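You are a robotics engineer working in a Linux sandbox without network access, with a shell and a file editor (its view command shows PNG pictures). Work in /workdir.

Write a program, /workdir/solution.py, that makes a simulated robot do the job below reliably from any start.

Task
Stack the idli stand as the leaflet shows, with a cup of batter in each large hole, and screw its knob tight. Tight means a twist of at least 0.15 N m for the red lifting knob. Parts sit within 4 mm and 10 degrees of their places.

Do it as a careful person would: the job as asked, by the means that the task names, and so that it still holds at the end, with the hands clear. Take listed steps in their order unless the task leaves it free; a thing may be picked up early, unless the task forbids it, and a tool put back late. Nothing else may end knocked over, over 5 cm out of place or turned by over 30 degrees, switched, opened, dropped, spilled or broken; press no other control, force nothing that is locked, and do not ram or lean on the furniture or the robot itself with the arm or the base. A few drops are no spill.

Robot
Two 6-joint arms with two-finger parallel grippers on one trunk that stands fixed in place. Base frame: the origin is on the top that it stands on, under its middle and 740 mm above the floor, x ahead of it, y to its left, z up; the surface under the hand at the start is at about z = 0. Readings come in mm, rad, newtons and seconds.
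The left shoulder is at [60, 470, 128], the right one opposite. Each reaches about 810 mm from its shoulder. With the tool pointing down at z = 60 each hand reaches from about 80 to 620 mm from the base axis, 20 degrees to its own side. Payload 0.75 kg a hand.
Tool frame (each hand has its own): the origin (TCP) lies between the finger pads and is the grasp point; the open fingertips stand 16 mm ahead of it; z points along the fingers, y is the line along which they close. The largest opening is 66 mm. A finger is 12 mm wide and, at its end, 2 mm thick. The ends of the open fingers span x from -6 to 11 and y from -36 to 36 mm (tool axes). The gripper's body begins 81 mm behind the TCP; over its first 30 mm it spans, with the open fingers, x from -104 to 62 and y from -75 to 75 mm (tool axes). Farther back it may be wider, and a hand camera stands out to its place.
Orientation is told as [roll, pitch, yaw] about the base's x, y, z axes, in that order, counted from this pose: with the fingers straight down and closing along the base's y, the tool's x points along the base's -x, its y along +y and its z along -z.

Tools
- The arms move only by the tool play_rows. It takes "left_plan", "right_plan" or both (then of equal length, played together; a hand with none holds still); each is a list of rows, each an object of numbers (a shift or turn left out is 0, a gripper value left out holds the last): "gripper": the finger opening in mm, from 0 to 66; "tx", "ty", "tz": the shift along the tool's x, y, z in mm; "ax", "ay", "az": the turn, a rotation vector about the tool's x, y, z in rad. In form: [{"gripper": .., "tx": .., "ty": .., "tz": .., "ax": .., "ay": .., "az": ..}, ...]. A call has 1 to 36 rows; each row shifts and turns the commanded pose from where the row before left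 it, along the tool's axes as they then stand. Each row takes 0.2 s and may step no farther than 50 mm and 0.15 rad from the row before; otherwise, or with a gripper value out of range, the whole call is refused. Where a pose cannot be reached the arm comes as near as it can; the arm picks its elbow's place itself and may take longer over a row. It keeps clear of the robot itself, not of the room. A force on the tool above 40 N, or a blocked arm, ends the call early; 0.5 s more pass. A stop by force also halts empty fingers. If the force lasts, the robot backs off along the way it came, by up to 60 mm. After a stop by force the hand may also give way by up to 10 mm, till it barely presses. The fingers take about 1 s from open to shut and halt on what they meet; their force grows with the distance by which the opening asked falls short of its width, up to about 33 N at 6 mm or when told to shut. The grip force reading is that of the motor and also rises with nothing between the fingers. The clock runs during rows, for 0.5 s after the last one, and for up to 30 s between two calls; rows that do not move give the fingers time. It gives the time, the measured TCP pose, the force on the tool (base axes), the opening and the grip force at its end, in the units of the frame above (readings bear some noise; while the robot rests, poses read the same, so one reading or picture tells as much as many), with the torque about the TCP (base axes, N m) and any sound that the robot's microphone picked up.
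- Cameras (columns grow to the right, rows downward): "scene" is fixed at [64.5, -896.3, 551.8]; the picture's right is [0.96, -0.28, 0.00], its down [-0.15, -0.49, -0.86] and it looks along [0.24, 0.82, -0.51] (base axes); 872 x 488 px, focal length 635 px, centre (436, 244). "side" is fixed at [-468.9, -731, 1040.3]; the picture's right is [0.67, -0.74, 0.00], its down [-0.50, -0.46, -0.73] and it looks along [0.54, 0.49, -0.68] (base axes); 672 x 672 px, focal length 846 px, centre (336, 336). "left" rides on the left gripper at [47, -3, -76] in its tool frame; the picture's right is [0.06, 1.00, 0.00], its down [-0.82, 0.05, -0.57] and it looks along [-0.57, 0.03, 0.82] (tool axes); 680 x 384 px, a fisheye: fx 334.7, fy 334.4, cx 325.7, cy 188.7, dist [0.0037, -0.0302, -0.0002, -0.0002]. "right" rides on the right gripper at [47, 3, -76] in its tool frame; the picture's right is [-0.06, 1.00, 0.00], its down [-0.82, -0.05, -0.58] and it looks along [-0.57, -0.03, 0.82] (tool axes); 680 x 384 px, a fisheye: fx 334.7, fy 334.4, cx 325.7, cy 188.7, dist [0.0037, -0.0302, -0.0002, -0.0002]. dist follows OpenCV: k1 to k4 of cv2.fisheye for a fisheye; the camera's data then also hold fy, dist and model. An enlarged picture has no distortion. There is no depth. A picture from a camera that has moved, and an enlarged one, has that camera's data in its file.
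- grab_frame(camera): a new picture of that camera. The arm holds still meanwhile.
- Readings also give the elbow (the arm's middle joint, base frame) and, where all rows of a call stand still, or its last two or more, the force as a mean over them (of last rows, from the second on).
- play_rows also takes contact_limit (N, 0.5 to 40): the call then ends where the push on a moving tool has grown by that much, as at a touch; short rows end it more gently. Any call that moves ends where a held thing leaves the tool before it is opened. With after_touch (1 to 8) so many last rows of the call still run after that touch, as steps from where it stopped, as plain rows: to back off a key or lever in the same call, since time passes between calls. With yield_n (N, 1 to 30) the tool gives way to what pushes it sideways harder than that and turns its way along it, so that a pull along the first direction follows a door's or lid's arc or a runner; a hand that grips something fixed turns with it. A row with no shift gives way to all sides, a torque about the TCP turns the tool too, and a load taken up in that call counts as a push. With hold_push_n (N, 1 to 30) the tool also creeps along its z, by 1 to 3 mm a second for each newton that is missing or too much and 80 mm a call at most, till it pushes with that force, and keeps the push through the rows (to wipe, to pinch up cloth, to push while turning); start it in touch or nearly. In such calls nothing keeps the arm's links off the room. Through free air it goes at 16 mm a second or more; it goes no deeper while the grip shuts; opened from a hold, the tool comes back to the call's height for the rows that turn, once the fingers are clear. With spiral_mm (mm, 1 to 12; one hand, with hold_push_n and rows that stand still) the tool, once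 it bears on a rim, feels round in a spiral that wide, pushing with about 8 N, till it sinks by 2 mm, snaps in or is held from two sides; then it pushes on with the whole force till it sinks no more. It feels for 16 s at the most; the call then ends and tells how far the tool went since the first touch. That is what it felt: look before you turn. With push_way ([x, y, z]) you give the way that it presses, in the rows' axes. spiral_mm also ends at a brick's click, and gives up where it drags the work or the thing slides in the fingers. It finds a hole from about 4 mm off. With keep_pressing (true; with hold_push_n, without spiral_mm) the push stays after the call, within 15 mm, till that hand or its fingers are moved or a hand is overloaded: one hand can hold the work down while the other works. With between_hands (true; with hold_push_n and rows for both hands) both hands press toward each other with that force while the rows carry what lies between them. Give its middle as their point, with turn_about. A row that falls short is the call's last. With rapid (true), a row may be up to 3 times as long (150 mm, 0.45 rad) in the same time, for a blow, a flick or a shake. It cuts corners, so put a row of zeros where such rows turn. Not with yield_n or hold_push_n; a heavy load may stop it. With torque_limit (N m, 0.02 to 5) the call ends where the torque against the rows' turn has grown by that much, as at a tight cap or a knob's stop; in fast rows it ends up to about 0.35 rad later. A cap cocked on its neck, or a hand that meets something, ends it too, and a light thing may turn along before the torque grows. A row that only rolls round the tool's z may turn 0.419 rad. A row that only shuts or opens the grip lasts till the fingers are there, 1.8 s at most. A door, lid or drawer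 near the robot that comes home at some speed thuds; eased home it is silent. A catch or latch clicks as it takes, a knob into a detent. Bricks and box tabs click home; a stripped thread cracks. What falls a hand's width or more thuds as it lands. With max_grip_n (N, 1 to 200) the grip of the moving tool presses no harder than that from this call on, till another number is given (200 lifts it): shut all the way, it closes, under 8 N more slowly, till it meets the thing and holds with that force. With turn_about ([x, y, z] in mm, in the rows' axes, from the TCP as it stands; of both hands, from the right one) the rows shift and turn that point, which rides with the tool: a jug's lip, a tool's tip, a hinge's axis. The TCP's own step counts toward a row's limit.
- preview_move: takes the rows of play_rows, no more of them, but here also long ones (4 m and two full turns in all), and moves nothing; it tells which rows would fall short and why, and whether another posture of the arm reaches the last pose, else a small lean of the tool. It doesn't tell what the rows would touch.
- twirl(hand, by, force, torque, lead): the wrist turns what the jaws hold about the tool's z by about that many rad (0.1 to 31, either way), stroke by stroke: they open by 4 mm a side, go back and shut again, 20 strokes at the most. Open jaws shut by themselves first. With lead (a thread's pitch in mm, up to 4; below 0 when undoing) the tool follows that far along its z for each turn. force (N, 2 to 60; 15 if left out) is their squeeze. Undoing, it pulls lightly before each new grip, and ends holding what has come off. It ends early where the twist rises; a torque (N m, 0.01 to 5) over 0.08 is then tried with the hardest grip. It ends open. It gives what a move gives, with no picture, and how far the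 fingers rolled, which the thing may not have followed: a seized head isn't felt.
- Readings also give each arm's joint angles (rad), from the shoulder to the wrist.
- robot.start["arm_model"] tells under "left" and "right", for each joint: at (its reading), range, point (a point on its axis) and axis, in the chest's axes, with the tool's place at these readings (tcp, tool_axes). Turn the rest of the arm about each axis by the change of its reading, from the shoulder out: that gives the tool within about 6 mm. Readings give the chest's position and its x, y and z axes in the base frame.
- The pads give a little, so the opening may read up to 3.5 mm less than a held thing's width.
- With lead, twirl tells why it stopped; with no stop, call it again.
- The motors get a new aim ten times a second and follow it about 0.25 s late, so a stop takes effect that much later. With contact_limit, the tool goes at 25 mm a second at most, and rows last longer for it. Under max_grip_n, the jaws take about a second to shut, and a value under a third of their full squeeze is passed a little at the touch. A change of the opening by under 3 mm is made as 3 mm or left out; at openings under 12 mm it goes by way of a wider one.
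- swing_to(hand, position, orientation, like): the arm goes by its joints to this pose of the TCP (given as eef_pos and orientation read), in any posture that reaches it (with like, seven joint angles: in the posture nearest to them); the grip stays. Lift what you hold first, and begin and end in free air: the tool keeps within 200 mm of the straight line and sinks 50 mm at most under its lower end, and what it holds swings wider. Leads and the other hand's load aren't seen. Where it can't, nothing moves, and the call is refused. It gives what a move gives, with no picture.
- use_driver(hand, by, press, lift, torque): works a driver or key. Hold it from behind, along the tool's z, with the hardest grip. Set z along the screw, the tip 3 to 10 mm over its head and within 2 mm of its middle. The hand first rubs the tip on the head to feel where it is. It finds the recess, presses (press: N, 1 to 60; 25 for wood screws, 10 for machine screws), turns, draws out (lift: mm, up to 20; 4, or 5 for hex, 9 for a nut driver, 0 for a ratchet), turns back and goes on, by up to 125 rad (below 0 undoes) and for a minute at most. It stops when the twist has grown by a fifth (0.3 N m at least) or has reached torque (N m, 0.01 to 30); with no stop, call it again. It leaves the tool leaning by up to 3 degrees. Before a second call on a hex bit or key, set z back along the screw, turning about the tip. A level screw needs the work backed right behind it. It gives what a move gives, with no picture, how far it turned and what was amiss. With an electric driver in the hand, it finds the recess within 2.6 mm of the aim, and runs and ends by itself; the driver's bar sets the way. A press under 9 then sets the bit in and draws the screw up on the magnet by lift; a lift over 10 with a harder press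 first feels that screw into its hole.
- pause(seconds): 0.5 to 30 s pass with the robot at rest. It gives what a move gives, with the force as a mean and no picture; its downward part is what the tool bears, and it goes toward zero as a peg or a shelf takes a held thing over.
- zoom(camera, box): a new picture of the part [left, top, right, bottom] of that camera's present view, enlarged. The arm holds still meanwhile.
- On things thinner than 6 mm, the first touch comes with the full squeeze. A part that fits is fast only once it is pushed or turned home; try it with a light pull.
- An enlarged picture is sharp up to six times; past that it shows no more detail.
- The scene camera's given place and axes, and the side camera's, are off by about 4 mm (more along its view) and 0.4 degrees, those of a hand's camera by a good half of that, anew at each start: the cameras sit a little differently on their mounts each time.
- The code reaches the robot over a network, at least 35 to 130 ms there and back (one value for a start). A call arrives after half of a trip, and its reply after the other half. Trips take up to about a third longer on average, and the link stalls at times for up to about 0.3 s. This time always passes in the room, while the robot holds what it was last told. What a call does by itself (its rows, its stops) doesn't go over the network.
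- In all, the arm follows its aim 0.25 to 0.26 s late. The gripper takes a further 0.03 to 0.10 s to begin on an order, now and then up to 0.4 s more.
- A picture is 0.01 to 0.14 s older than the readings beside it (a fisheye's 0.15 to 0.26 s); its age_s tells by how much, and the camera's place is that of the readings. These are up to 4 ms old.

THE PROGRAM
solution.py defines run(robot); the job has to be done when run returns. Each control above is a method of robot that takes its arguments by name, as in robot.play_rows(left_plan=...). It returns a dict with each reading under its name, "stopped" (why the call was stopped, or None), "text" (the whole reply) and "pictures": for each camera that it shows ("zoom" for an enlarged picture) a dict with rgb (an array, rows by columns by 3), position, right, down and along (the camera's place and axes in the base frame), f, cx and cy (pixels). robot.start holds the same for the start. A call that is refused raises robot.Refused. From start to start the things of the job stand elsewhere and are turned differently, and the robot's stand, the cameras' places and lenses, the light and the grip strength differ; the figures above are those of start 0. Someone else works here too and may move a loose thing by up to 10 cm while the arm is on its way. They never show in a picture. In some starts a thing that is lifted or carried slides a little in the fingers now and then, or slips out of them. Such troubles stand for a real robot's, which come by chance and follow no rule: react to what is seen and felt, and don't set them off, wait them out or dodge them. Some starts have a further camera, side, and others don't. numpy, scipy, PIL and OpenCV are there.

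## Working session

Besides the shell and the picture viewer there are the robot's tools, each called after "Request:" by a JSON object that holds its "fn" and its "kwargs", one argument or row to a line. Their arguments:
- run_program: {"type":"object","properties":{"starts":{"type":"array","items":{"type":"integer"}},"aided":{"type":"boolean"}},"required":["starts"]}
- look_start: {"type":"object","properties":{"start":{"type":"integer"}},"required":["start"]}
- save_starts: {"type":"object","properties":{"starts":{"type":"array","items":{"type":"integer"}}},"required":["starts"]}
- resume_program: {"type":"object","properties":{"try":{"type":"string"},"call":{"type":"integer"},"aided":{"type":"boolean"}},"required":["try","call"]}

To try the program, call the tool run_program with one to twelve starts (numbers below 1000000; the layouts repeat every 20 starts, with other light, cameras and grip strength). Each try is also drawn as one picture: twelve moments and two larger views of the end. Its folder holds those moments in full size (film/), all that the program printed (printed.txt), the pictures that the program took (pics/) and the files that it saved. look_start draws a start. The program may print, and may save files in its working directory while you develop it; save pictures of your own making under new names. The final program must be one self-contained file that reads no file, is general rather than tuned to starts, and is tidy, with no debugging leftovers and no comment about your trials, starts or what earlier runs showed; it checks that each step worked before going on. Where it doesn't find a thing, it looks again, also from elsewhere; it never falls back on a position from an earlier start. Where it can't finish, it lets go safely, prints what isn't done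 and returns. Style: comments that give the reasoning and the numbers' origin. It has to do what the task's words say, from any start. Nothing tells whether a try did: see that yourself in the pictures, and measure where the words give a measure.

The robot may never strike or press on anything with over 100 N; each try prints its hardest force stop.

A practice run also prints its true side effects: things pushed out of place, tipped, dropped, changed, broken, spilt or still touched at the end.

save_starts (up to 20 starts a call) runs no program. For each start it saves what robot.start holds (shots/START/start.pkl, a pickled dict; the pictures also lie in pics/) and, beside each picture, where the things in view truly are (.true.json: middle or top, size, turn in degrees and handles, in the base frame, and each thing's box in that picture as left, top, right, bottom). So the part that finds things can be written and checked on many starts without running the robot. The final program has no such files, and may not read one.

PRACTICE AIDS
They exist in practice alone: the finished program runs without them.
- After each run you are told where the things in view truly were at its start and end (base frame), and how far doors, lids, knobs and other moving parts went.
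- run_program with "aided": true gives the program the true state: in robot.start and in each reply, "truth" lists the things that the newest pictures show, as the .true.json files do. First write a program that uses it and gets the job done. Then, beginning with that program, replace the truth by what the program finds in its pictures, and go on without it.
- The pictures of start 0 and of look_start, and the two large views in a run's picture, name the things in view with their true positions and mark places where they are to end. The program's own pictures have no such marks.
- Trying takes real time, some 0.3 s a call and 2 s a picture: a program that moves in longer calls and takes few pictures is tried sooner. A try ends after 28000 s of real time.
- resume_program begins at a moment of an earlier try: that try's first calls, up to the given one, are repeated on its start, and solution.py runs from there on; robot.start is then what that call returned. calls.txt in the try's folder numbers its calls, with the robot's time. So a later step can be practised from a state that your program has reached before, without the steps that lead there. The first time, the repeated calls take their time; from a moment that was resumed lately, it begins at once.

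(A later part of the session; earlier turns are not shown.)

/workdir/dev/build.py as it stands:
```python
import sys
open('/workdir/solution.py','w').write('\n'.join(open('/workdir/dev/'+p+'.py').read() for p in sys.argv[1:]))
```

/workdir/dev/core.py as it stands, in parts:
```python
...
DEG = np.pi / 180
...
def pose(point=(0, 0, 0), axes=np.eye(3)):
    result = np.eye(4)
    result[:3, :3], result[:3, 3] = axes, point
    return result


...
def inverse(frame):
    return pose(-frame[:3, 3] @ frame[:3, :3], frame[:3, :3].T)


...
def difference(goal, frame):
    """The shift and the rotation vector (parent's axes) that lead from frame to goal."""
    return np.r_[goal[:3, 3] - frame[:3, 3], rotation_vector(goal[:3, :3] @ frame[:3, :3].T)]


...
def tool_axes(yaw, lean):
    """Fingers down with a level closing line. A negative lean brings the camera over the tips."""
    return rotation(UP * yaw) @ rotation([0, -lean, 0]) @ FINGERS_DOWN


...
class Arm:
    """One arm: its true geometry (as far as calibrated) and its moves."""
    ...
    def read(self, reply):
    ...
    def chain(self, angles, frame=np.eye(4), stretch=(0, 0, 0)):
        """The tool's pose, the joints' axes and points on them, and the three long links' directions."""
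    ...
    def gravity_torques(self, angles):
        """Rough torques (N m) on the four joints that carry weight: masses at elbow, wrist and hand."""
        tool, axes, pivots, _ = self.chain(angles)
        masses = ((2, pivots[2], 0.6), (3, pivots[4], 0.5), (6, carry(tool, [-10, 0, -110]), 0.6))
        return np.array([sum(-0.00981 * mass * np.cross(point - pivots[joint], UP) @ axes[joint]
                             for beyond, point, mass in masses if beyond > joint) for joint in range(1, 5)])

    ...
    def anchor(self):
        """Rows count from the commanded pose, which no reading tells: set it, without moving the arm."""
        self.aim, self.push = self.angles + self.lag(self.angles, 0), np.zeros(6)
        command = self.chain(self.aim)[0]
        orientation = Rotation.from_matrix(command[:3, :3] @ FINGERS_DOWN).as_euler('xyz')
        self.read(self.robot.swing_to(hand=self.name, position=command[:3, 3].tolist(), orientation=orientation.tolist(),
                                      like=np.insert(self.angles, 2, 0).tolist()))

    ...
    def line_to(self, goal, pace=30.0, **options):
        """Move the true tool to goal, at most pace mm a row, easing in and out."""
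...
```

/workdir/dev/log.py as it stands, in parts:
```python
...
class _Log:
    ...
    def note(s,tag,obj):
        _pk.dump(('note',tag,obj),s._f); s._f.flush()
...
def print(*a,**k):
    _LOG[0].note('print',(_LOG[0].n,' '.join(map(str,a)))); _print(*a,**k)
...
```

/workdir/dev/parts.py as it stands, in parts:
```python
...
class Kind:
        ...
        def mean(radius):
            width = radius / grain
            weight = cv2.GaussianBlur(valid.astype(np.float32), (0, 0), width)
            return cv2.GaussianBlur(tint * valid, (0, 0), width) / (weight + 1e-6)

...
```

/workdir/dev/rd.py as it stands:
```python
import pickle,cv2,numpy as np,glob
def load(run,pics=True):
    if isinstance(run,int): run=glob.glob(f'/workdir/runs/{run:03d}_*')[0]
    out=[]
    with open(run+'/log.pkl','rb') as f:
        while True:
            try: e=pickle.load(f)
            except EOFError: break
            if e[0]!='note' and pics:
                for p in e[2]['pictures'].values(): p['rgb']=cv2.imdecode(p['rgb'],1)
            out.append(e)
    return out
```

View /workdir/runs/009_start0/film.png

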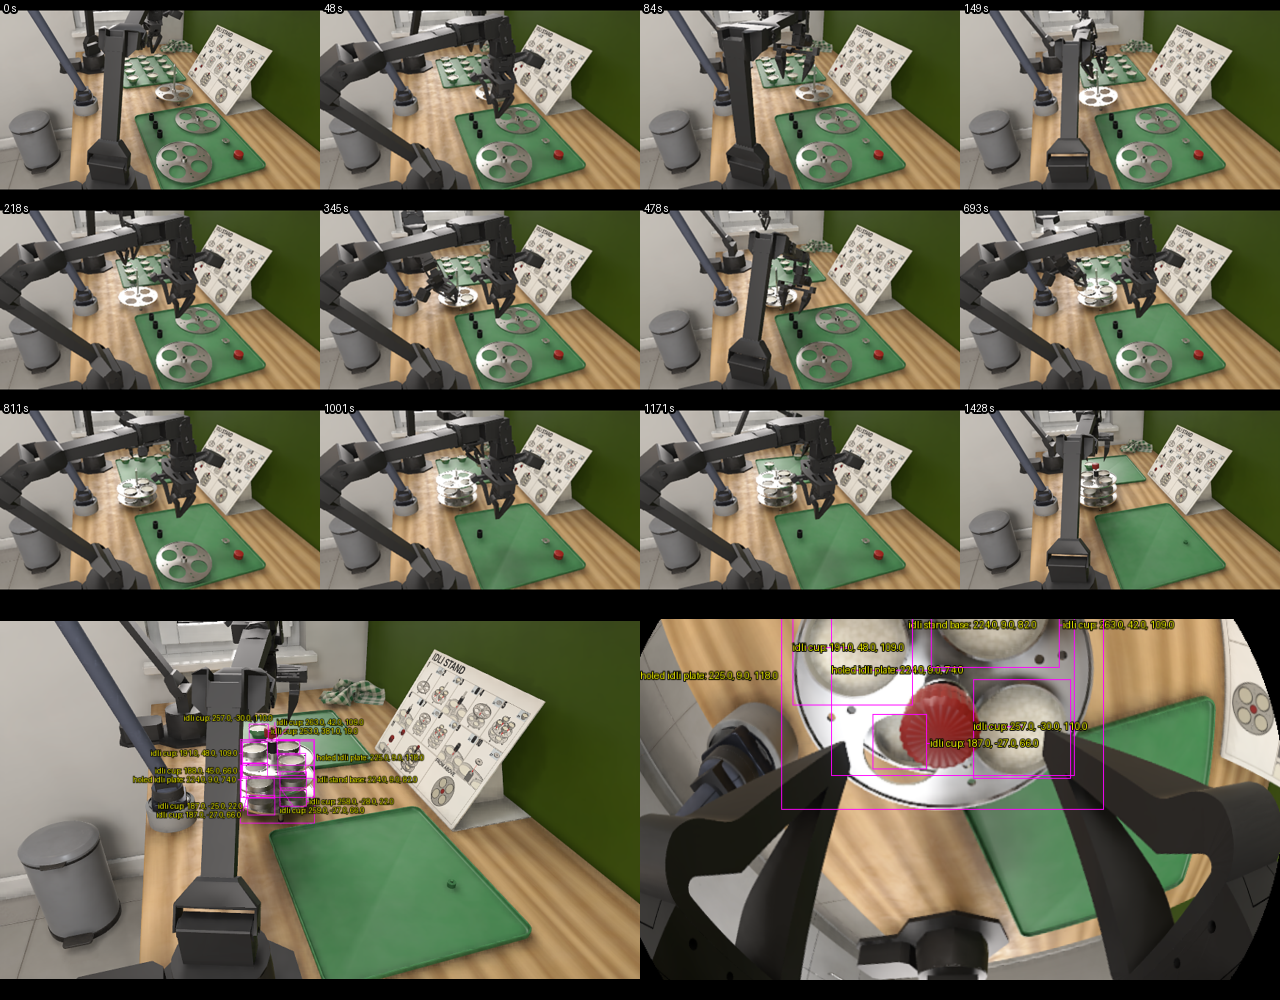

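```bash
cd /workdir/dev; cat > fr4.py <<'E'
import sys; sys.path.insert(0,'/workdir/dev'); import rd,numpy as np
np.set_printoptions(suppress=True,linewidth=200,precision=1)
L=rd.load('/workdir/runs/'+sys.argv[1],False); F=[o for n,t,o in L if n=='note' and t=='follow' and o['aim'] is not None]
for h in('left','right'):
  for who in('line_to','settle'):
    D=[o for o in F if o['arm']==h and o['who'][-1]==who]
    E=np.array([o['aim']-o['q'] for o in D])*1e3; TQ=np.array([np.r_[0,o['tq'],0] for o in D]); step=np.array([o['goal']-(o['prev'] if who=='line_to' else o['q0']) for o in D])
    mv=np.array([o['q']-o['q0'] for o in D]); tot=np.array([o['goal']-o['q0'] for o in D]); S=np.sign(step); ok=(np.abs(mv)>(0.02 if who=='line_to' else .0015))&(np.sign(mv)==S)
    M=np.array([o['miss'] for o in D]); print(h,who,len(D),'miss rms',M[:,:3].std(0),'mean',M[:,:3].mean(0))
    for j in range(6):
        A=np.c_[np.ones(len(D)),S[:,j]] if j in(0,5) else np.c_[np.ones(len(D)),S[:,j],TQ[:,j],S[:,j]*np.abs(TQ[:,j])] if j==1 else np.c_[np.ones(len(D)),S[:,j],TQ[:,j]] if j!=2 else np.c_[np.ones(len(D)),S[:,j]]
        m=ok[:,j]; x=np.linalg.lstsq(A[m],E[m,j],rcond=None)[0]; r=E[m,j]-A[m]@x; print('  ',j,m.sum(),x,'rms',r.std().round(1))
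for n,kw,r in L:
    if n=='twirl': print([l for l in r['text'].split('\n') if not l.startswith(('left','chest'))]); break
E
python3 fr4.py 009_start0; python3 show.py 009_start0 444 458 m | cut -c1-170;  python3 show.py 009_start0 492 515 m | cut -c1-170
```

```text
left line_to 155 miss rms [2.  1.7 2.2] mean [ 0.1  1.  -1. ]
   0 84 [5.7 5.3] rms 7.5
   1 127 [-5.6  2.6 -1.7  1.6] rms 7.0
   2 139 [-13.2  10.3] rms 12.0
   3 71 [  0.4   1.5 -35.8] rms 6.2
   4 140 [-0.2  1.6  2.4] rms 6.5
   5 119 [6.8 5.3] rms 8.1
left settle 183 miss rms [1.4 1.3 1.6] mean [ 0.2  0.5 -0.2]
   0 46 [9.2 7.1] rms 4.5
   1 73 [-17.5   7.9   0.4   1.2] rms 7.8
   2 90 [-13.6  14.2] rms 15.8
   3 143 [  0.9   1.9 -28.5] rms 5.2
   4 155 [ 1.6  2.8 25.6] rms 6.9
   5 74 [7.1 4.8] rms 6.0
right line_to 105 miss rms [1.3 1.1 1.7] mean [ 0.   0.3 -0.5]
   0 49 [-0.3  5.7] rms 2.9
   1 77 [-0.6  1.6 -3.9  1.8] rms 4.6
   2 88 [-2.8  7.7] rms 7.6
   3 34 [  1.    2.2 -21.1] rms 3.1
   4 88 [ -1.5   1.1 -10.2] rms 5.3
   5 72 [1.4 5.4] rms 4.3
right settle 134 miss rms [0.8 0.9 1.1] mean [ 0.  -0.1 -0.1]
   0 22 [1.4 5.7] rms 2.4
   1 50 [-6.9 -6.8 -3.1  3.4] rms 4.5
   2 44 [-1.2  7.5] rms 6.1
   3 89 [ -1.    2.  -15.7] rms 3.3
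   4 111 [-2.4  2.  -6.4] rms 4.2
   5 39 [1.6 3.7] rms 4.0
['clock: 1417.9', 'right_eef_pos: [230.0, 0.9, 209.9]', 'right_orientation: [0.007, -0.075, -1.825]', 'right_contact_force: [1.4, 3.9, 0.8]', 'right_moment: [0.05, -0.04, 0.11]', 'right_finger_gap: 65.6', 'right_grasp_force: 0.0', 'right_joint angles: [1.229, 0.628, 0.0, 0.698, -0.014, 1.89, 3.051]', 'right_elbow: [134.9, -259.1, 335.9]', 'stopped: the force on the tool changed by as much as was asked; the commanded pose is now the measured one', 'fingers rolled: 2.618', 'strokes: 2']
444 cup seen 0.771 0.771 [-0.144 -0.664 -0.004 0. -0. -0. ]
    445 line_to [ 1.87  0.63 -2.02] [0.07 0.21 0.53] dq [  7  46  38  20 -68 -31] miss [-3.   9.5 -5.1  1.6 -2.8  4.9]
    446 settle [-1.94  1.48 -0.91] [-0.06  0.51 -0.24] dq [ 3 -9  5 -2  3 -5] miss [-3.9  3.2  2.  -2.6  6.3 -5.3]
    447 settle [-0.22  0.05 -0.32] [ 0.01 -0.19 -0.25] dq [ 0  0  0  9 -8  0] miss [ 0.7 -0.9  1.9 -1.  -2.8 -4.4]
    448 settle [1.17 1.59 0.77] [ 0.28  0.03 -0.34] dq [ 3 -2 -4 -6  5 10] miss [-1.3  1.9 -7.7 -8.6  6.8  0.7]
    449 settle [ 1.39 -0.59  0.86] [-0.01 -0.51  0.11] dq [ 1 -2  8  9 -7 -1] miss [ 1.2 -3.9 -0.1  1.9 -5.5  0.3]
    450 settle [-2.41  4.37 -1.62] [ 0.03  0.81 -0.02] dq [-1  4  0 -2  6  0] miss [-12.    5.5   2.5  -6.2   9.5  -6.4]
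    451 settle [ 1.89 -0.28  0.57] [-0.07 -0.14  0.32] dq [12 -5 -2  6 -9  6] miss [-0.9  1.3 -4.8  2.8 -0.2  3.2]
    452 settle [1.53 1.3  0.49] [ 0.33 -0.53 -0.35] dq [ 1 -1  5 -3  0 -3] miss [ 0.2 -2.4 -2.8 -7.7 -3.4 -2.1]
    453 settle [-2.2  -0.58 -0.13] [-0.12  0.62 -0.26] dq [0 2 3 8 4 2] miss [ 1.5  2.3  0.7 -0.   8.7 -0.5]
    454 settle [3.7  1.01 1.38] [-0.15 -0.14  0.46] dq [-2 -2 -1  0 -9  0] miss [ -5.9   3.8 -11.6   2.6   4.9   2.4]
456 gap 56.8 10.0 [ 4.697 0.935 1.671 -0.003 -0.006 0.013]
    457 line_to [-0.75  1.   -0.7 ] [ 0.11  0.42 -0.46] dq [  0 -26 -12  -6  35  17] miss [-0.6  5.1 -3.4 -5.7  7.5 -3.1]
458 held ((0.7027027027027027), (0.5416666666666666), ([ 3.321, -0.79 , 1.256, -0.007, -0.016, 0. ]))
    492 line_to [-0.88  0.37 -0.84] [0.09 0.05 0.03] dq [-51   6   6   0 -36 -39] miss [ 1.5 -0.3  2.9  1.  -3.1  2.8]
    493 settle [ 1.57 -0.53 -0.27] [-0.04  0.01 -0.05] dq [ 0  0  0 -5  1  0] miss [-3.4 -0.5  1.6  0.2 -1.7 -1.9]
    494 settle [ 0.47 -0.12 -1.  ] [-0.4  -0.1  -0.02] dq [ 2  1 -5  3  3 -1] miss [-0.   4.7 -3.5 -2.6  5.  -2.5]
    495 settle [-0.28  1.58 -0.2 ] [0.34 0.07 0.01] dq [ 0 -5  4  3 -5  3] miss [ 0.3  2.2 -3.3  1.8 -3.8  2.4]
    496 settle [ 0.   -1.79  0.71] [-0.2  -0.22 -0.13] dq [ 0  0  0 -2  7  0] miss [ 1.1 -4.3  6.  -4.5  2.7  2.2]
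    497 settle [-0.81 -0.76 -0.25] [-0.19  0.37 -0.09] dq [ 0  0  0  2 -8  0] miss [-0.6  0.1 -1.3  6.   5.2 -1.8]
    498 settle [-0.43  1.75 -0.17] [0.53 0.09 0.27] dq [ 0  0  0 -4 -4  0] miss [  0.2  -1.4   2.3   2.8 -10.7   1. ]
    499 settle [ 0.78 -1.11  0.71] [-0.33 -0.25 -0.21] dq [ 0  0  0 -3  9  0] miss [-0.   1.  -2.5 -5.1  7.4 -0.2]
    500 settle [-0.31  3.   -3.84] [-0.   -0.07  0.09] dq [-1  2 -1  8 -4 -4] miss [ 1.8 11.3 -5.2 -1.3 -5.3  3.2]
    501 settle [-0.64 -0.84 -0.08] [-0.26  0.02  0.13] dq [ -2 -11   5   1   5  -3] miss [ 1.1 -1.4  2.6 -0.2  2.4 -2.6]
    503 line_to [ 1.59  0.01 -3.83] [-0.6   0.14  0.3 ] dq [ -1   2  46  -1 -45  27] miss [-3.8  6.9  0.8  1.5 -1.8 -9.4]
    504 settle [ 0.91 -1.32 -0.21] [-0.05 -0.01 -0.25] dq [ 4 -7 -1 -2  2  9] miss [-2.  -2.5  4.7 -0.5 -0.1  2.8]
    505 settle [-0.96  1.    2.17] [ 0.43 -0.09 -0.12] dq [ 0  0  0  5 -5  0] miss [ 2.5 -1.3 -4.6 -0.8  0.8  4.9]
    506 settle [-0.52  0.91 -1.54] [-0.1   0.09 -0.1 ] dq [-1  4  0 -4  5 -8] miss [ 0.8  5.6 -4.4  1.3  1.9  1.9]
    507 settle [-0.32  0.38 -0.88] [-0.15  0.08  0.16] dq [-1 -6  4 -1 -2 -2] miss [ 0.3  2.3 -1.3  1.2  0.3 -3. ]
    508 settle [ 0.81 -1.23  0.21] [0.07 0.1  0.03] dq [ 0  0  0 -2  1  0] miss [-2.7 -5.4  7.5  1.8 -4.3 -1.2]
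    509 settle [-0.37 -1.23  0.08] [-0.29  0.07 -0.12] dq [ 0  0  0  4 -5  0] miss [ 0.2 -0.7  0.5  0.7  5.8 -0.6]
    510 settle [ 0.05 -0.42  0.27] [-0.05  0.18 -0.04] dq [ 0  0  0 -1 -6  0] miss [-1.2 -0.5 -1.1  3.1  2.2 -2.1]
    511 settle [-0.27  0.2  -0.1 ] [ 0.06 -0.15  0.08] dq [ 0  0  0  0 -2  0] miss [ 1.4 -0.8  2.5 -2.5 -2.7  1.6]
    512 settle [ 1.26 -0.38  0.16] [-0.17 -0.3  -0.06] dq [ 0  0  0 -1  1  0] miss [-0.6  1.2 -0.7 -5.6  1.8 -0.3]
512 over [ 1.384 -0.489 -0.161 0. -0.002 0.006]
    514 line_to [ 0.09  1.75 -2.43] [-0.09 -0.    0.28] dq [  2   6  20   0 -17  20] miss [ 0.2  6.7 -2.7 -0.2 -4.4 -2.8]
514 through [ 0.088 1.768 -2.436 -0.002 -0.  0.005]
    515 line_to [0.08 0.61 0.84] [ 0.38 -0.15 -0.03] dq [  -1   31  154  -18 -159  100] miss [ 0.6 -2.4  2.  -2.7 -4.8  4.8]
515 down [ 0.093 0.64 0.856 0.007 -0.003 -0.001]
```

```bash
cd /workdir; cp dev/job.py dev/job_v1.py; cat > dev/expD.py <<'E'

def run(robot):
    arm=Arm(robot,'right'); arm.anchor()
    arm.line_to(pose([230,-150,260],tool_axes(1.2,0))); arm.line_to(pose([230,0,235],tool_axes(3.1,-29*DEG)))
    def raw(dq,rest=1):
        a=arm.chain(arm.aim)[0]; arm.aim=arm.aim+dq; b=arm.chain(arm.aim)[0]
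        rows=[dict(zip(('tx','ty','tz','ax','ay','az'),difference(inverse(a)@b,np.eye(4)).tolist()))]+[{'tx':0.0}]*rest
        arm.read(robot.play_rows(right_plan=rows)); return arm.angles.copy()
    out=[]
    for j,st in ((1,.004),(2,.004),(4,.002),(3,.002),(0,.002)):
        for sg,n in ((1,7),(-1,10),(1,7)):
            for k in range(n):
                dq=np.zeros(6); dq[j]=sg*st
                q1=raw(dq); q2=raw(dq*0,4) if k%3==2 else None
                out.append((j,arm.aim.copy(),q1,q2))
    robot.note('exp',out); print(arm.angles,arm.gravity_torques(arm.angles))
E
python3 dev/build.py core expD log
```

```text
(no output)
```

Request:
{"fn": "run_program", "kwargs": {
  "starts": [0]
}}

```text
start 0: the program ran to its end; ended at 189 s after 158 calls; force stops 0; side effects: none; picture: runs/010_start0/film.png
truly, at the start (base frame, mm): idli stand base middle [398.0, 4.0, 82.0], turned -93.0 degrees; idli cup middle [244.0, 471.0, 19.0], turned -91.0 degrees; idli cup middle [243.0, 379.0, 19.0], turned -91.0 degrees; idli cup middle [241.0, 287.0, 19.0], turned -91.0 degrees; idli cup middle [240.0, 195.0, 19.0], turned -91.0 degrees; black spacer middle [248.0, -154.0, 18.0], turned -89.0 degrees; holed idli plate middle [422.0, -210.0, 13.0], turned -89.0 degrees; idli cup middle [349.0, 469.0, 19.0], turned -91.0 degrees; idli cup middle [348.0, 378.0, 19.0], turned -91.0 degrees; idli cup middle [346.0, 286.0, 19.0], turned -91.0 degrees; idli cup middle [345.0, 194.0, 19.0], turned -91.0 degrees; black spacer middle [249.0, -209.0, 18.0], turned -89.0 degrees; holed idli plate middle [290.0, -400.0, 13.0], turned -89.0 degrees; idli cup middle [454.0, 468.0, 19.0], turned -91.0 degrees; idli cup middle [453.0, 376.0,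 19.0], turned -91.0 degrees; idli cup middle [451.0, 284.0, 19.0], turned -91.0 degrees
truly, at the end (base frame, mm): idli stand base middle [398.0, 4.0, 82.0], turned -93.0 degrees; idli cup middle [244.0, 471.0, 19.0], turned -91.0 degrees; idli cup middle [243.0, 379.0, 19.0], turned -91.0 degrees; idli cup middle [241.0, 287.0, 19.0], turned -91.0 degrees; idli cup middle [240.0, 195.0, 19.0], turned -91.0 degrees; black spacer middle [248.0, -154.0, 18.0], turned -89.0 degrees; holed idli plate middle [422.0, -210.0, 13.0], turned -89.0 degrees; idli cup middle [349.0, 469.0, 19.0], turned -91.0 degrees; idli cup middle [348.0, 378.0, 19.0], turned -91.0 degrees; idli cup middle [346.0, 286.0, 19.0], turned -91.0 degrees; idli cup middle [345.0, 194.0, 19.0], turned -91.0 degrees; black spacer middle [249.0, -209.0, 18.0], turned -89.0 degrees; holed idli plate middle [290.0, -400.0, 13.0], turned -89.0 degrees; idli cup middle [454.0, 468.0, 19.0], turned -91.0 degrees; idli cup middle [453.0, 376.0, 19.0], turned -91.0 degrees; idli cup middle [451.0, 284.0, 19.0], turned -91.0 degrees
[ 1.42100634  0.46120159  1.03264724 -0.500433    1.62150584 -1.72903544] [6.34540346 3.2305062  0.20147143 0.00942674]
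```

```bash
cd /workdir/dev; python3 - <<'E'
import rd,numpy as np
np.set_printoptions(suppress=True,linewidth=200,precision=1,formatter={'float':lambda x:'%5.1f'%x})
L=rd.load(10,False); out=[o for n,t,o in L if n=='note' and t=='exp'][0]
a0=out[0][1]
for i,(j,aim,q1,q2) in enumerate(out):
    if j in(1,2,4) or i%1==0 and j==0 and i%24<18: print(j,'%5.0f'%((aim-a0)[j]*1e3),(q1-a0)*1e3,'' if q2 is None else (q2-q1)*1e3)
print([ (n,kw,r['text'][-200:]) for n,kw,r in L if n=='swing_to'][0][1])
E
```

```text
1     0 [ -4.1   9.2  10.8   6.3   3.7   5.0] 
1     4 [ -4.5  14.0  11.3   3.0   1.3   5.3] 
1     8 [ -4.3  16.5   8.7   2.8   2.5   3.6] [  0.4  -1.1   2.1   0.2  -2.2  -0.0]
1    12 [ -3.5  16.5  10.3   1.5  -3.2   4.3] 
1    16 [ -2.9  18.7  18.9   1.5  -4.7   4.0] 
1    20 [ -3.1  20.7  18.7   1.5  -6.4   4.6] [  0.3   0.6   0.3  -0.1   0.3   0.7]
1    24 [ -3.2  26.5  20.4   2.1  -3.8   3.0] 
1    20 [ -2.8  26.8  20.0   1.8  -1.5   3.2] 
1    16 [ -2.7  27.7  18.3   3.3   2.1   2.1] 
1    12 [ -2.7  27.4  18.4   2.1  -3.0   1.9] [  0.2   0.4  -1.0  -0.0   0.6  -0.1]
1     8 [ -2.5  27.8  17.0   2.1  -2.0   1.7] 
1     4 [ -2.9  27.1  17.2   3.6   1.5   1.1] 
1     0 [ -2.3  27.9  15.9   1.8   0.9   1.3] [  0.1  -1.7   1.7   0.3  -2.0   0.1]
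1    -4 [ -2.3  26.6  13.3   1.6   5.3   1.2] 
1    -8 [ -2.2  22.1  13.1   5.5  -2.6   1.8] 
1   -12 [ -1.4  21.1  13.8   2.6   2.7   2.2] [ -0.1  -1.1   0.1   0.3  -1.1  -0.5]
1   -16 [ -1.9  20.8  11.3   1.8   3.8   2.1] 
1   -12 [ -1.5  20.7  11.3   1.2  -4.7   5.0] 
1    -8 [ -1.2  19.3  12.9   0.7  -1.8   5.3] 
1    -4 [ -1.6  18.9  13.8   1.3  -6.4   5.3] [  0.2  -0.5   0.8  -0.0  -0.2   0.3]
1     0 [ -1.1  18.7  14.5   0.7  -2.6   6.0] 
1     4 [ -1.1  18.8  14.1   0.7  -2.3   5.8] 
1     8 [ -1.0  18.9  13.0   1.9   3.4   1.0] [  0.0   0.5  -1.1  -0.0   0.6  -0.3]
1    12 [ -0.3  20.8  10.4  -0.0   2.9   1.3] 
2     4 [ -0.5  20.0  12.1   0.4  -0.4   0.7] 
2     8 [ -0.9  20.7  13.1   1.4   4.7   0.3] 
2    12 [ -0.6  21.4  12.6   1.2   5.6  -1.1] [  0.2  -0.6   2.0   0.0  -1.1   0.8]
2    16 [  0.2  20.0  28.0  -0.2  -2.4   2.9] 
2    20 [ -0.9  20.7  31.4   1.9  -1.0   0.5] 
2    24 [ -0.5  20.1  32.7   1.6   0.5   1.2] [  0.1   1.7  -2.0  -0.3   2.3  -0.1]
2    28 [  0.6  21.4  37.3  -0.2   0.8   1.4] 
2    24 [  0.8  21.3  37.8  -0.2   0.6   1.8] 
2    20 [ -0.2  21.7  35.2   0.9   7.7   0.7] 
2    16 [ -0.1  22.2  34.0   1.4   4.9  -0.4] [ -0.0  -0.4  -0.1   0.2  -0.6   1.5]
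2    12 [  0.4  22.0  33.8   0.6   4.3   1.6] 
2     8 [  0.8  22.2  31.5   0.4   1.3   1.0] 
2     4 [  0.9  23.6  28.2   0.2   4.0   1.8] [ -0.5  -1.9   2.1   0.3  -2.4  -0.4]
2    -0 [  0.5  22.2  27.6   5.6  -2.8   0.6] 
2    -4 [  0.7  20.8  22.1   4.3  -1.4   1.8] 
2    -8 [  0.7  21.5  18.5   4.6  -1.4   1.3] [ -0.1   1.0  -2.3  -0.0   1.1  -0.8]
2   -12 [  0.7  21.6  10.2   5.2   1.8   0.9] 
2    -8 [  0.5  21.3  10.4   5.3   0.8   0.6] 
2    -4 [  0.8  21.0  12.5   3.8  -3.9   1.8] 
2    -0 [  0.0  22.8  15.0   5.4  -4.3   0.6] [ -0.2   0.5  -0.4  -0.1   0.8  -0.1]
2     4 [  0.4  22.1  24.9   4.7  -7.1   1.9] 
2     8 [ -0.2  21.9  24.3   5.8  -1.0   0.1] 
2    12 [  0.3  20.7  27.9   4.3  -6.6   0.8] [  0.1   0.8  -0.6  -0.3   1.3  -0.7]
2    16 [  0.5  21.1  27.3   3.9  -3.8  -0.0] 
4     2 [ -0.1  22.1  26.8   5.6  -2.3  -0.4] 
4     4 [ -0.2  22.0  27.7   4.5   3.8  -0.1] 
4     6 [ -0.2  22.0  28.1   4.5   3.5   0.1] [ -0.0  -0.5   1.5   0.0  -0.9   0.5]
4     8 [ -0.6  22.0  28.1   5.9   7.5  -0.2] 
4    10 [ -0.6  22.0  28.5   5.9   7.2  -0.1] 
4    12 [ -0.6  21.6  29.2   5.9   7.0   0.0] [  0.3   1.6  -1.9  -0.3   2.4   0.1]
4    14 [ -0.0  22.5  29.0   4.4   9.4   0.9] 
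4    12 [ -0.0  22.5  29.4   4.4   9.1   1.1] 
4    10 [  0.5  21.8  31.7   4.2  10.0   2.3] 
4     8 [  0.5  22.2  31.0   4.1  10.2   2.2] [ -0.0   0.0  -0.0   0.0   0.0  -0.0]
4     6 [  0.6  22.6  30.3   4.1  10.5   2.1] 
4     4 [  0.6  22.6  30.3   4.1  10.5   2.1] 
4     2 [  0.6  23.5  28.5   4.1  11.3   1.7] [ -0.3  -1.2   1.6   0.3  -2.4  -0.0]
4     0 [ -0.2  23.5  32.2   5.4  -6.3   1.1] 
4    -2 [ -0.2  23.1  32.9   5.4  -6.6   1.2] 
4    -4 [ -0.2  23.1  32.9   5.4  -6.6   1.2] [ -0.0  -0.0   0.4   0.0  -0.3   0.2]
4    -6 [ -0.3  22.8  31.7   5.3  -5.2   0.5] 
4    -4 [ -0.2  23.2  31.0   5.3  -5.0   0.4] 
4    -2 [ -0.2  23.2  31.0   5.3  -5.0   0.4] 
4     0 [ -0.2  23.2  31.0   5.3  -5.0   0.4] [ -0.2  -0.4   1.0   0.0  -0.6   0.1]
4     2 [ -0.4  22.4  37.4   5.3  -9.5   0.3] 
4     4 [ -0.4  24.3  32.4   5.0   7.4   0.4] 
4     6 [ -0.6  24.8  31.2   5.0   7.9  -0.1] [  0.0   0.0   0.0   0.0   0.0   0.0]
4     8 [ -0.6  25.2  30.5   5.0   8.2  -0.2] 
0     2 [  0.7  24.0  31.6  11.2   8.4   1.7] 
0     4 [  0.9  24.3  31.0  10.9  10.6   1.8] 
0     6 [  1.8  23.7  31.3  12.2   8.6   0.7] [  0.2   0.4  -0.6  -0.0   0.3   0.1]
0     8 [  3.5  24.5  30.1  12.2   9.3   1.1] 
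0    10 [  4.9  25.1  28.3  13.3  15.3  -0.0] 
0    12 [  7.1  24.6  27.4  12.4  16.5   1.2] [  0.3   0.9  -2.1  -0.0   1.2  -0.4]
0    14 [  9.5  25.3  25.6  12.4  17.6   1.0] 
0    12 [  9.9  24.8  26.0  12.5  16.4   0.5] 
0    10 [ 10.1  24.7  26.0  12.0  13.4   0.7] 
0     8 [ 10.1  24.7  25.9  12.3  11.5   0.7] [ -0.2   0.0   0.3   0.0  -0.4  -0.0]
0     6 [  9.9  25.2  25.5  12.3  11.4   0.5] 
0     4 [  8.4  26.1  24.3  12.8   8.4  -0.1] 
0     2 [  5.8  26.4  24.2  12.8   8.0  -0.5] [ -0.2   0.0   0.3   0.0  -0.4  -0.0]
0     0 [  4.4  27.3  26.8  11.7   6.1  -0.1] 
0    -2 [  2.5  26.1  28.7  13.0   3.7   0.4] 
0    -4 [  1.3  24.6  31.8  12.0   2.1   0.9] [ -0.5   1.9  -3.4   0.6   3.7  -0.3]
0    -6 [ -0.9  26.2  28.9  12.7   5.2   0.1] 
0    -4 [ -1.1  26.2  29.2  12.7   4.8   0.1] 
{'hand': 'right', 'position': [279.1731231919285, -66.11757865149038, 281.1698737662556], 'orientation': [-0.0003873176621591529, 0.0008471851821914012, 0.010877742650595618], 'like': [1.0729052769932916, 0.44257757477654996, 0.0, 0.7947432522330791, 0.0020395162061467415, 1.9270957023372357, 1.0616945417552286]}
```

```bash
cd /workdir/dev; python3 - <<'E'
import rd,numpy as np
np.set_printoptions(suppress=True,linewidth=200,precision=1,formatter={'float':lambda x:'%5.1f'%x})
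L=rd.load(10,False); R=[(kw,r) for n,kw,r in L if n=='play_rows']
R=R[-(5*24+5*7):]
q0=np.array(R[0][1]['right_joint angles']); p0=np.array(R[0][1]['right_eef_pos']); o0=np.array(R[0][1]['right_orientation'])
for i in list(range(0,31))+list(range(62,93)):
    kw,r=R[i]; print(i,len(kw['right_plan']),((np.array(r['right_joint angles'])-q0)[[0,1,3,4,5,6]]*1e3).round().astype(int),np.array(r['right_eef_pos'])-p0,((np.array(r['right_orientation'])-o0)*1e3).round().astype(int), np.array(r['right_contact_force']))
E
```

```text
0 2 [0 0 0 0 0 0] [  0.0   0.0   0.0] [0 0 0] [ -1.1  -6.6  -1.3]
1 2 [ 0  5  0 -5 -1  0] [  0.9   0.7  -2.2] [4 3 2] [ -0.6  -7.6  -2.4]
2 2 [ 0  7  0 -5 -3 -2] [  0.9   1.1  -2.6] [6 3 4] [ -0.6  -3.6  -0.9]
3 5 [ 0  7  0 -5 -3 -2] [  0.7   1.2  -2.7] [5 3 5] [  0.0  -3.5  -0.5]
4 2 [ 0  7  0 -5 -8 -2] [  0.9   2.1  -2.9] [2 5 5] [  0.3   1.8   2.2]
5 2 [ 0  9  7 -4 -8 -2] [  0.5   1.5  -6.6] [13  4 12] [  0.0  -3.0  -0.5]
6 2 [  0  10   7  -4 -10  -2] [  0.7   2.0  -7.5] [13  4 12] [ -0.2  -0.8   1.0]
7 5 [  0  12   9  -4 -10  -2] [  0.6   2.0  -7.9] [14  4 12] [ -0.1  -1.7   0.3]
8 2 [ 2 19  9 -4 -7 -2] [  0.6   1.8 -11.0] [25  2 18] [ -1.1  -6.0  -1.8]
9 2 [ 2 19  7 -4 -5 -2] [  0.4   1.5 -11.0] [27  2 18] [  0.4  -2.9  -1.8]
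10 2 [ 2 19  7 -4 -1 -4] [  0.0   1.2 -11.1] [30  0 19] [ -0.3  -7.0  -3.4]
11 2 [ 2 19  7 -4 -7 -4] [  0.4   2.1 -10.8] [25  2 19] [ -1.0  -1.0  -0.4]
12 5 [ 2 19  7 -4 -7 -4] [  0.3   2.2 -10.7] [25  2 19] [  0.3   0.1  -0.4]
13 2 [ 2 19  7 -4 -7 -4] [  0.3   2.2 -10.6] [25  2 19] [  0.8   4.6   1.3]
14 2 [ 2 17  7 -4 -1 -4] [  0.1   1.4 -10.5] [28  0 19] [ -1.1  -0.2  -2.9]
15 2 [ 2 17  7 -4 -5 -4] [  0.2   1.8 -10.3] [27  2 19] [  0.2   3.9  -0.4]
16 5 [ 2 17  5 -4 -5 -4] [  0.1   1.8 -10.0] [25  2 19] [  1.7   4.0  -0.1]
17 2 [ 2 17  3 -5  0 -4] [  0.1   1.2  -8.9] [27  2 17] [  0.2  -2.6  -3.0]
18 2 [ 2 12  2 -2 -7 -4] [ -0.4   2.5  -6.9] [13  0 14] [  1.3   6.1   0.8]
19 2 [ 2 12  2 -4 -1 -4] [ -0.5   1.3  -6.4] [18  2 14] [  1.0   1.6  -2.2]
20 5 [ 2 12  2 -4 -1 -4] [ -0.5   1.4  -5.9] [16  2 14] [  0.4   0.4  -0.7]
21 2 [ 4 12  0 -5 -1 -4] [ -0.1   1.3  -5.4] [16  3 12] [  1.5   3.0  -1.9]
22 2 [  4  10   0  -5 -10   0] [  0.1   3.0  -5.2] [6 5 9] [  1.3   9.4   2.2]
23 2 [ 4 10  0 -5 -5  0] [ -0.1   2.1  -5.0] [9 5 9] [  0.4   1.3  -1.6]
24 2 [ 4 10  2 -5 -8  0] [  0.1   2.8  -5.1] [5 5 9] [  1.4   8.2   2.3]
25 5 [ 4 10  2 -5 -8  0] [  0.0   2.7  -5.1] [5 5 9] [  0.6   7.1   2.3]
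26 2 [ 4 10  2 -5 -5  0] [ -0.2   2.0  -5.2] [9 5 9] [ -0.4  -0.2  -1.2]
27 2 [ 4 10  2 -5 -5  0] [ -0.2   2.0  -5.1] [9 5 9] [ -0.1  -5.1  -2.2]
28 2 [ 4 10  2 -5 -1 -6] [ -0.6   1.1  -5.0] [16  3 14] [ -0.4  -5.5  -2.0]
29 5 [ 4 10  2 -5 -1 -6] [ -0.6   1.2  -4.9] [16  3 14] [ -1.1  -5.3  -1.9]
30 2 [ 4 10  2 -5 -3 -6] [ -0.5   1.8  -5.0] [15  5 14] [ -0.4  -4.6  -0.1]
62 2 [ 4 12 17 -2 -8 -6] [ -1.7   0.8 -11.1] [30 -2 26] [ -0.4   3.9   2.4]
63 2 [ 4 12 17 -2 -1 -6] [ -1.7  -0.6 -11.3] [37 -2 26] [  0.0  -2.3  -0.6]
64 2 [ 4 12 17 -2 -1 -6] [ -1.7  -0.6 -11.4] [37 -2 26] [  0.3   0.3   2.2]
65 5 [ 4 12 19 -2 -1 -6] [ -1.7  -0.7 -11.6] [37 -2 26] [  0.5   3.1   0.9]
66 2 [ 4 12 19 -2  2 -6] [ -1.9  -1.4 -11.6] [41 -4 26] [  0.3  -2.7  -0.3]
67 2 [ 4 12 19 -2  2 -6] [ -1.9  -1.4 -11.7] [41 -4 26] [  0.4   0.5   1.3]
68 2 [ 4 12 19 -2  2 -6] [ -1.9  -1.5 -11.7] [41 -4 26] [ -1.1   2.3   0.6]
69 5 [ 4 12 19 -2  2 -6] [ -2.0  -1.5 -11.9] [43 -4 26] [  0.0   0.8   0.7]
70 2 [ 4 12 19 -2  4 -6] [ -2.0  -1.8 -12.0] [44 -3 26] [  0.4   1.8   0.7]
71 2 [ 4 12 19 -2  4 -6] [ -2.0  -1.8 -12.1] [44 -3 26] [  0.1   2.0   0.7]
72 2 [ 4 12 19 -2  6 -6] [ -2.3  -2.3 -12.4] [46 -3 26] [ -1.7  -1.4  -0.2]
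73 2 [ 4 12 19 -2  6 -6] [ -2.3  -2.2 -12.4] [46 -3 26] [  0.2  -2.2  -0.1]
74 5 [ 4 14 19 -2  6 -6] [ -2.3  -2.2 -12.4] [46 -3 26] [  0.0  -1.2   0.5]
75 2 [ 4 14 19 -2  6 -6] [ -2.3  -2.1 -12.4] [46 -3 26] [ -0.1  -1.2  -0.4]
76 2 [ 6 14 19 -2  6 -6] [ -2.3  -2.1 -12.4] [46 -3 26] [ -1.6  -7.5  -2.4]
77 2 [ 6 14 19 -2  6 -6] [ -2.3  -1.9 -12.3] [46 -3 26] [ -1.2  -7.1  -2.3]
78 5 [ 4 14 17 -2  6 -6] [ -2.2  -1.8 -12.2] [44 -3 26] [ -0.9  -6.3  -2.7]
79 2 [  4  14  22  -2 -12  -6] [ -1.6   0.9 -13.4] [33 -2 28] [  0.3   4.9   2.4]
80 2 [  4  14  22  -2 -12  -6] [ -1.6   0.8 -13.4] [33 -2 28] [ -0.3   0.5   0.4]
81 2 [  4  14  22  -2 -12  -6] [ -1.6   0.8 -13.4] [33 -2 28] [ -0.2   0.5  -0.2]
82 5 [  4  14  22  -2 -12  -6] [ -1.6   0.8 -13.5] [33 -2 28] [ -0.6  -0.1   0.0]
83 2 [ 4 14 19 -2 -8 -6] [ -1.6   0.7 -12.9] [33 -2 28] [ -2.4  -8.8  -4.1]
84 2 [ 4 14 19 -2 -8 -6] [ -1.6   0.8 -12.9] [33 -2 28] [ -1.4  -1.5  -0.2]
85 2 [ 4 14 19 -2 -8 -6] [ -1.6   0.8 -12.9] [33 -2 28] [  0.6   1.7   1.1]
86 2 [ 4 14 19 -2 -8 -6] [ -1.6   0.8 -12.9] [33 -2 28] [  0.4   0.9  -0.1]
87 5 [ 4 14 19 -2 -8 -6] [ -1.5   0.7 -13.0] [33 -2 28] [  0.3   1.4   0.7]
88 2 [  4  14  26  -2 -14  -6] [ -1.5   0.6 -14.4] [35 -2 31] [  1.2   6.3   2.7]
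89 2 [ 4 14 22 -2  2 -6] [ -1.9  -1.8 -13.9] [48 -4 29] [ -1.0  -7.6  -3.1]
90 2 [ 4 14 22 -2  2 -6] [ -1.8  -1.7 -13.8] [48 -4 29] [ -0.1  -0.9  -1.1]
91 5 [ 4 14 22 -2  2 -6] [ -1.8  -1.7 -13.8] [48 -4 29] [ -0.4  -2.1  -0.1]
92 2 [ 4 14 22 -2  2 -6] [ -1.8  -1.6 -13.8] [48 -4 29] [ -0.2   2.3   1.0]
```

```bash
cd /workdir && wc -l dev/*.py && cat dev/build.py
```

```text
    32 dev/base0.py
     2 dev/build.py
   678 dev/core.py
    45 dev/err1.py
    48 dev/err2.py
    27 dev/expA.py
    30 dev/expB.py
    24 dev/expC.py
    16 dev/expD.py
    24 dev/fr1.py
    20 dev/fr2.py
    26 dev/fr3.py
    14 dev/fr4.py
    10 dev/geo1.py
    24 dev/geo2.py
    10 dev/geo3.py
    25 dev/geo4.py
   227 dev/job.py
   227 dev/job_v1.py
    21 dev/kin0.py
    50 dev/log.py
   120 dev/parts.py
    12 dev/rd.py
   136 dev/scene.py
     9 dev/show.py
   116 dev/survey.py
    46 dev/t1.py
    51 dev/t2.py
    18 dev/t3.py
    21 dev/t4.py
    71 dev/vis0.py
  2180 total
import sys
open('/workdir/solution.py','w').write('\n'.join(open('/workdir/dev/'+p+'.py').read() for p in sys.argv[1:]))
```

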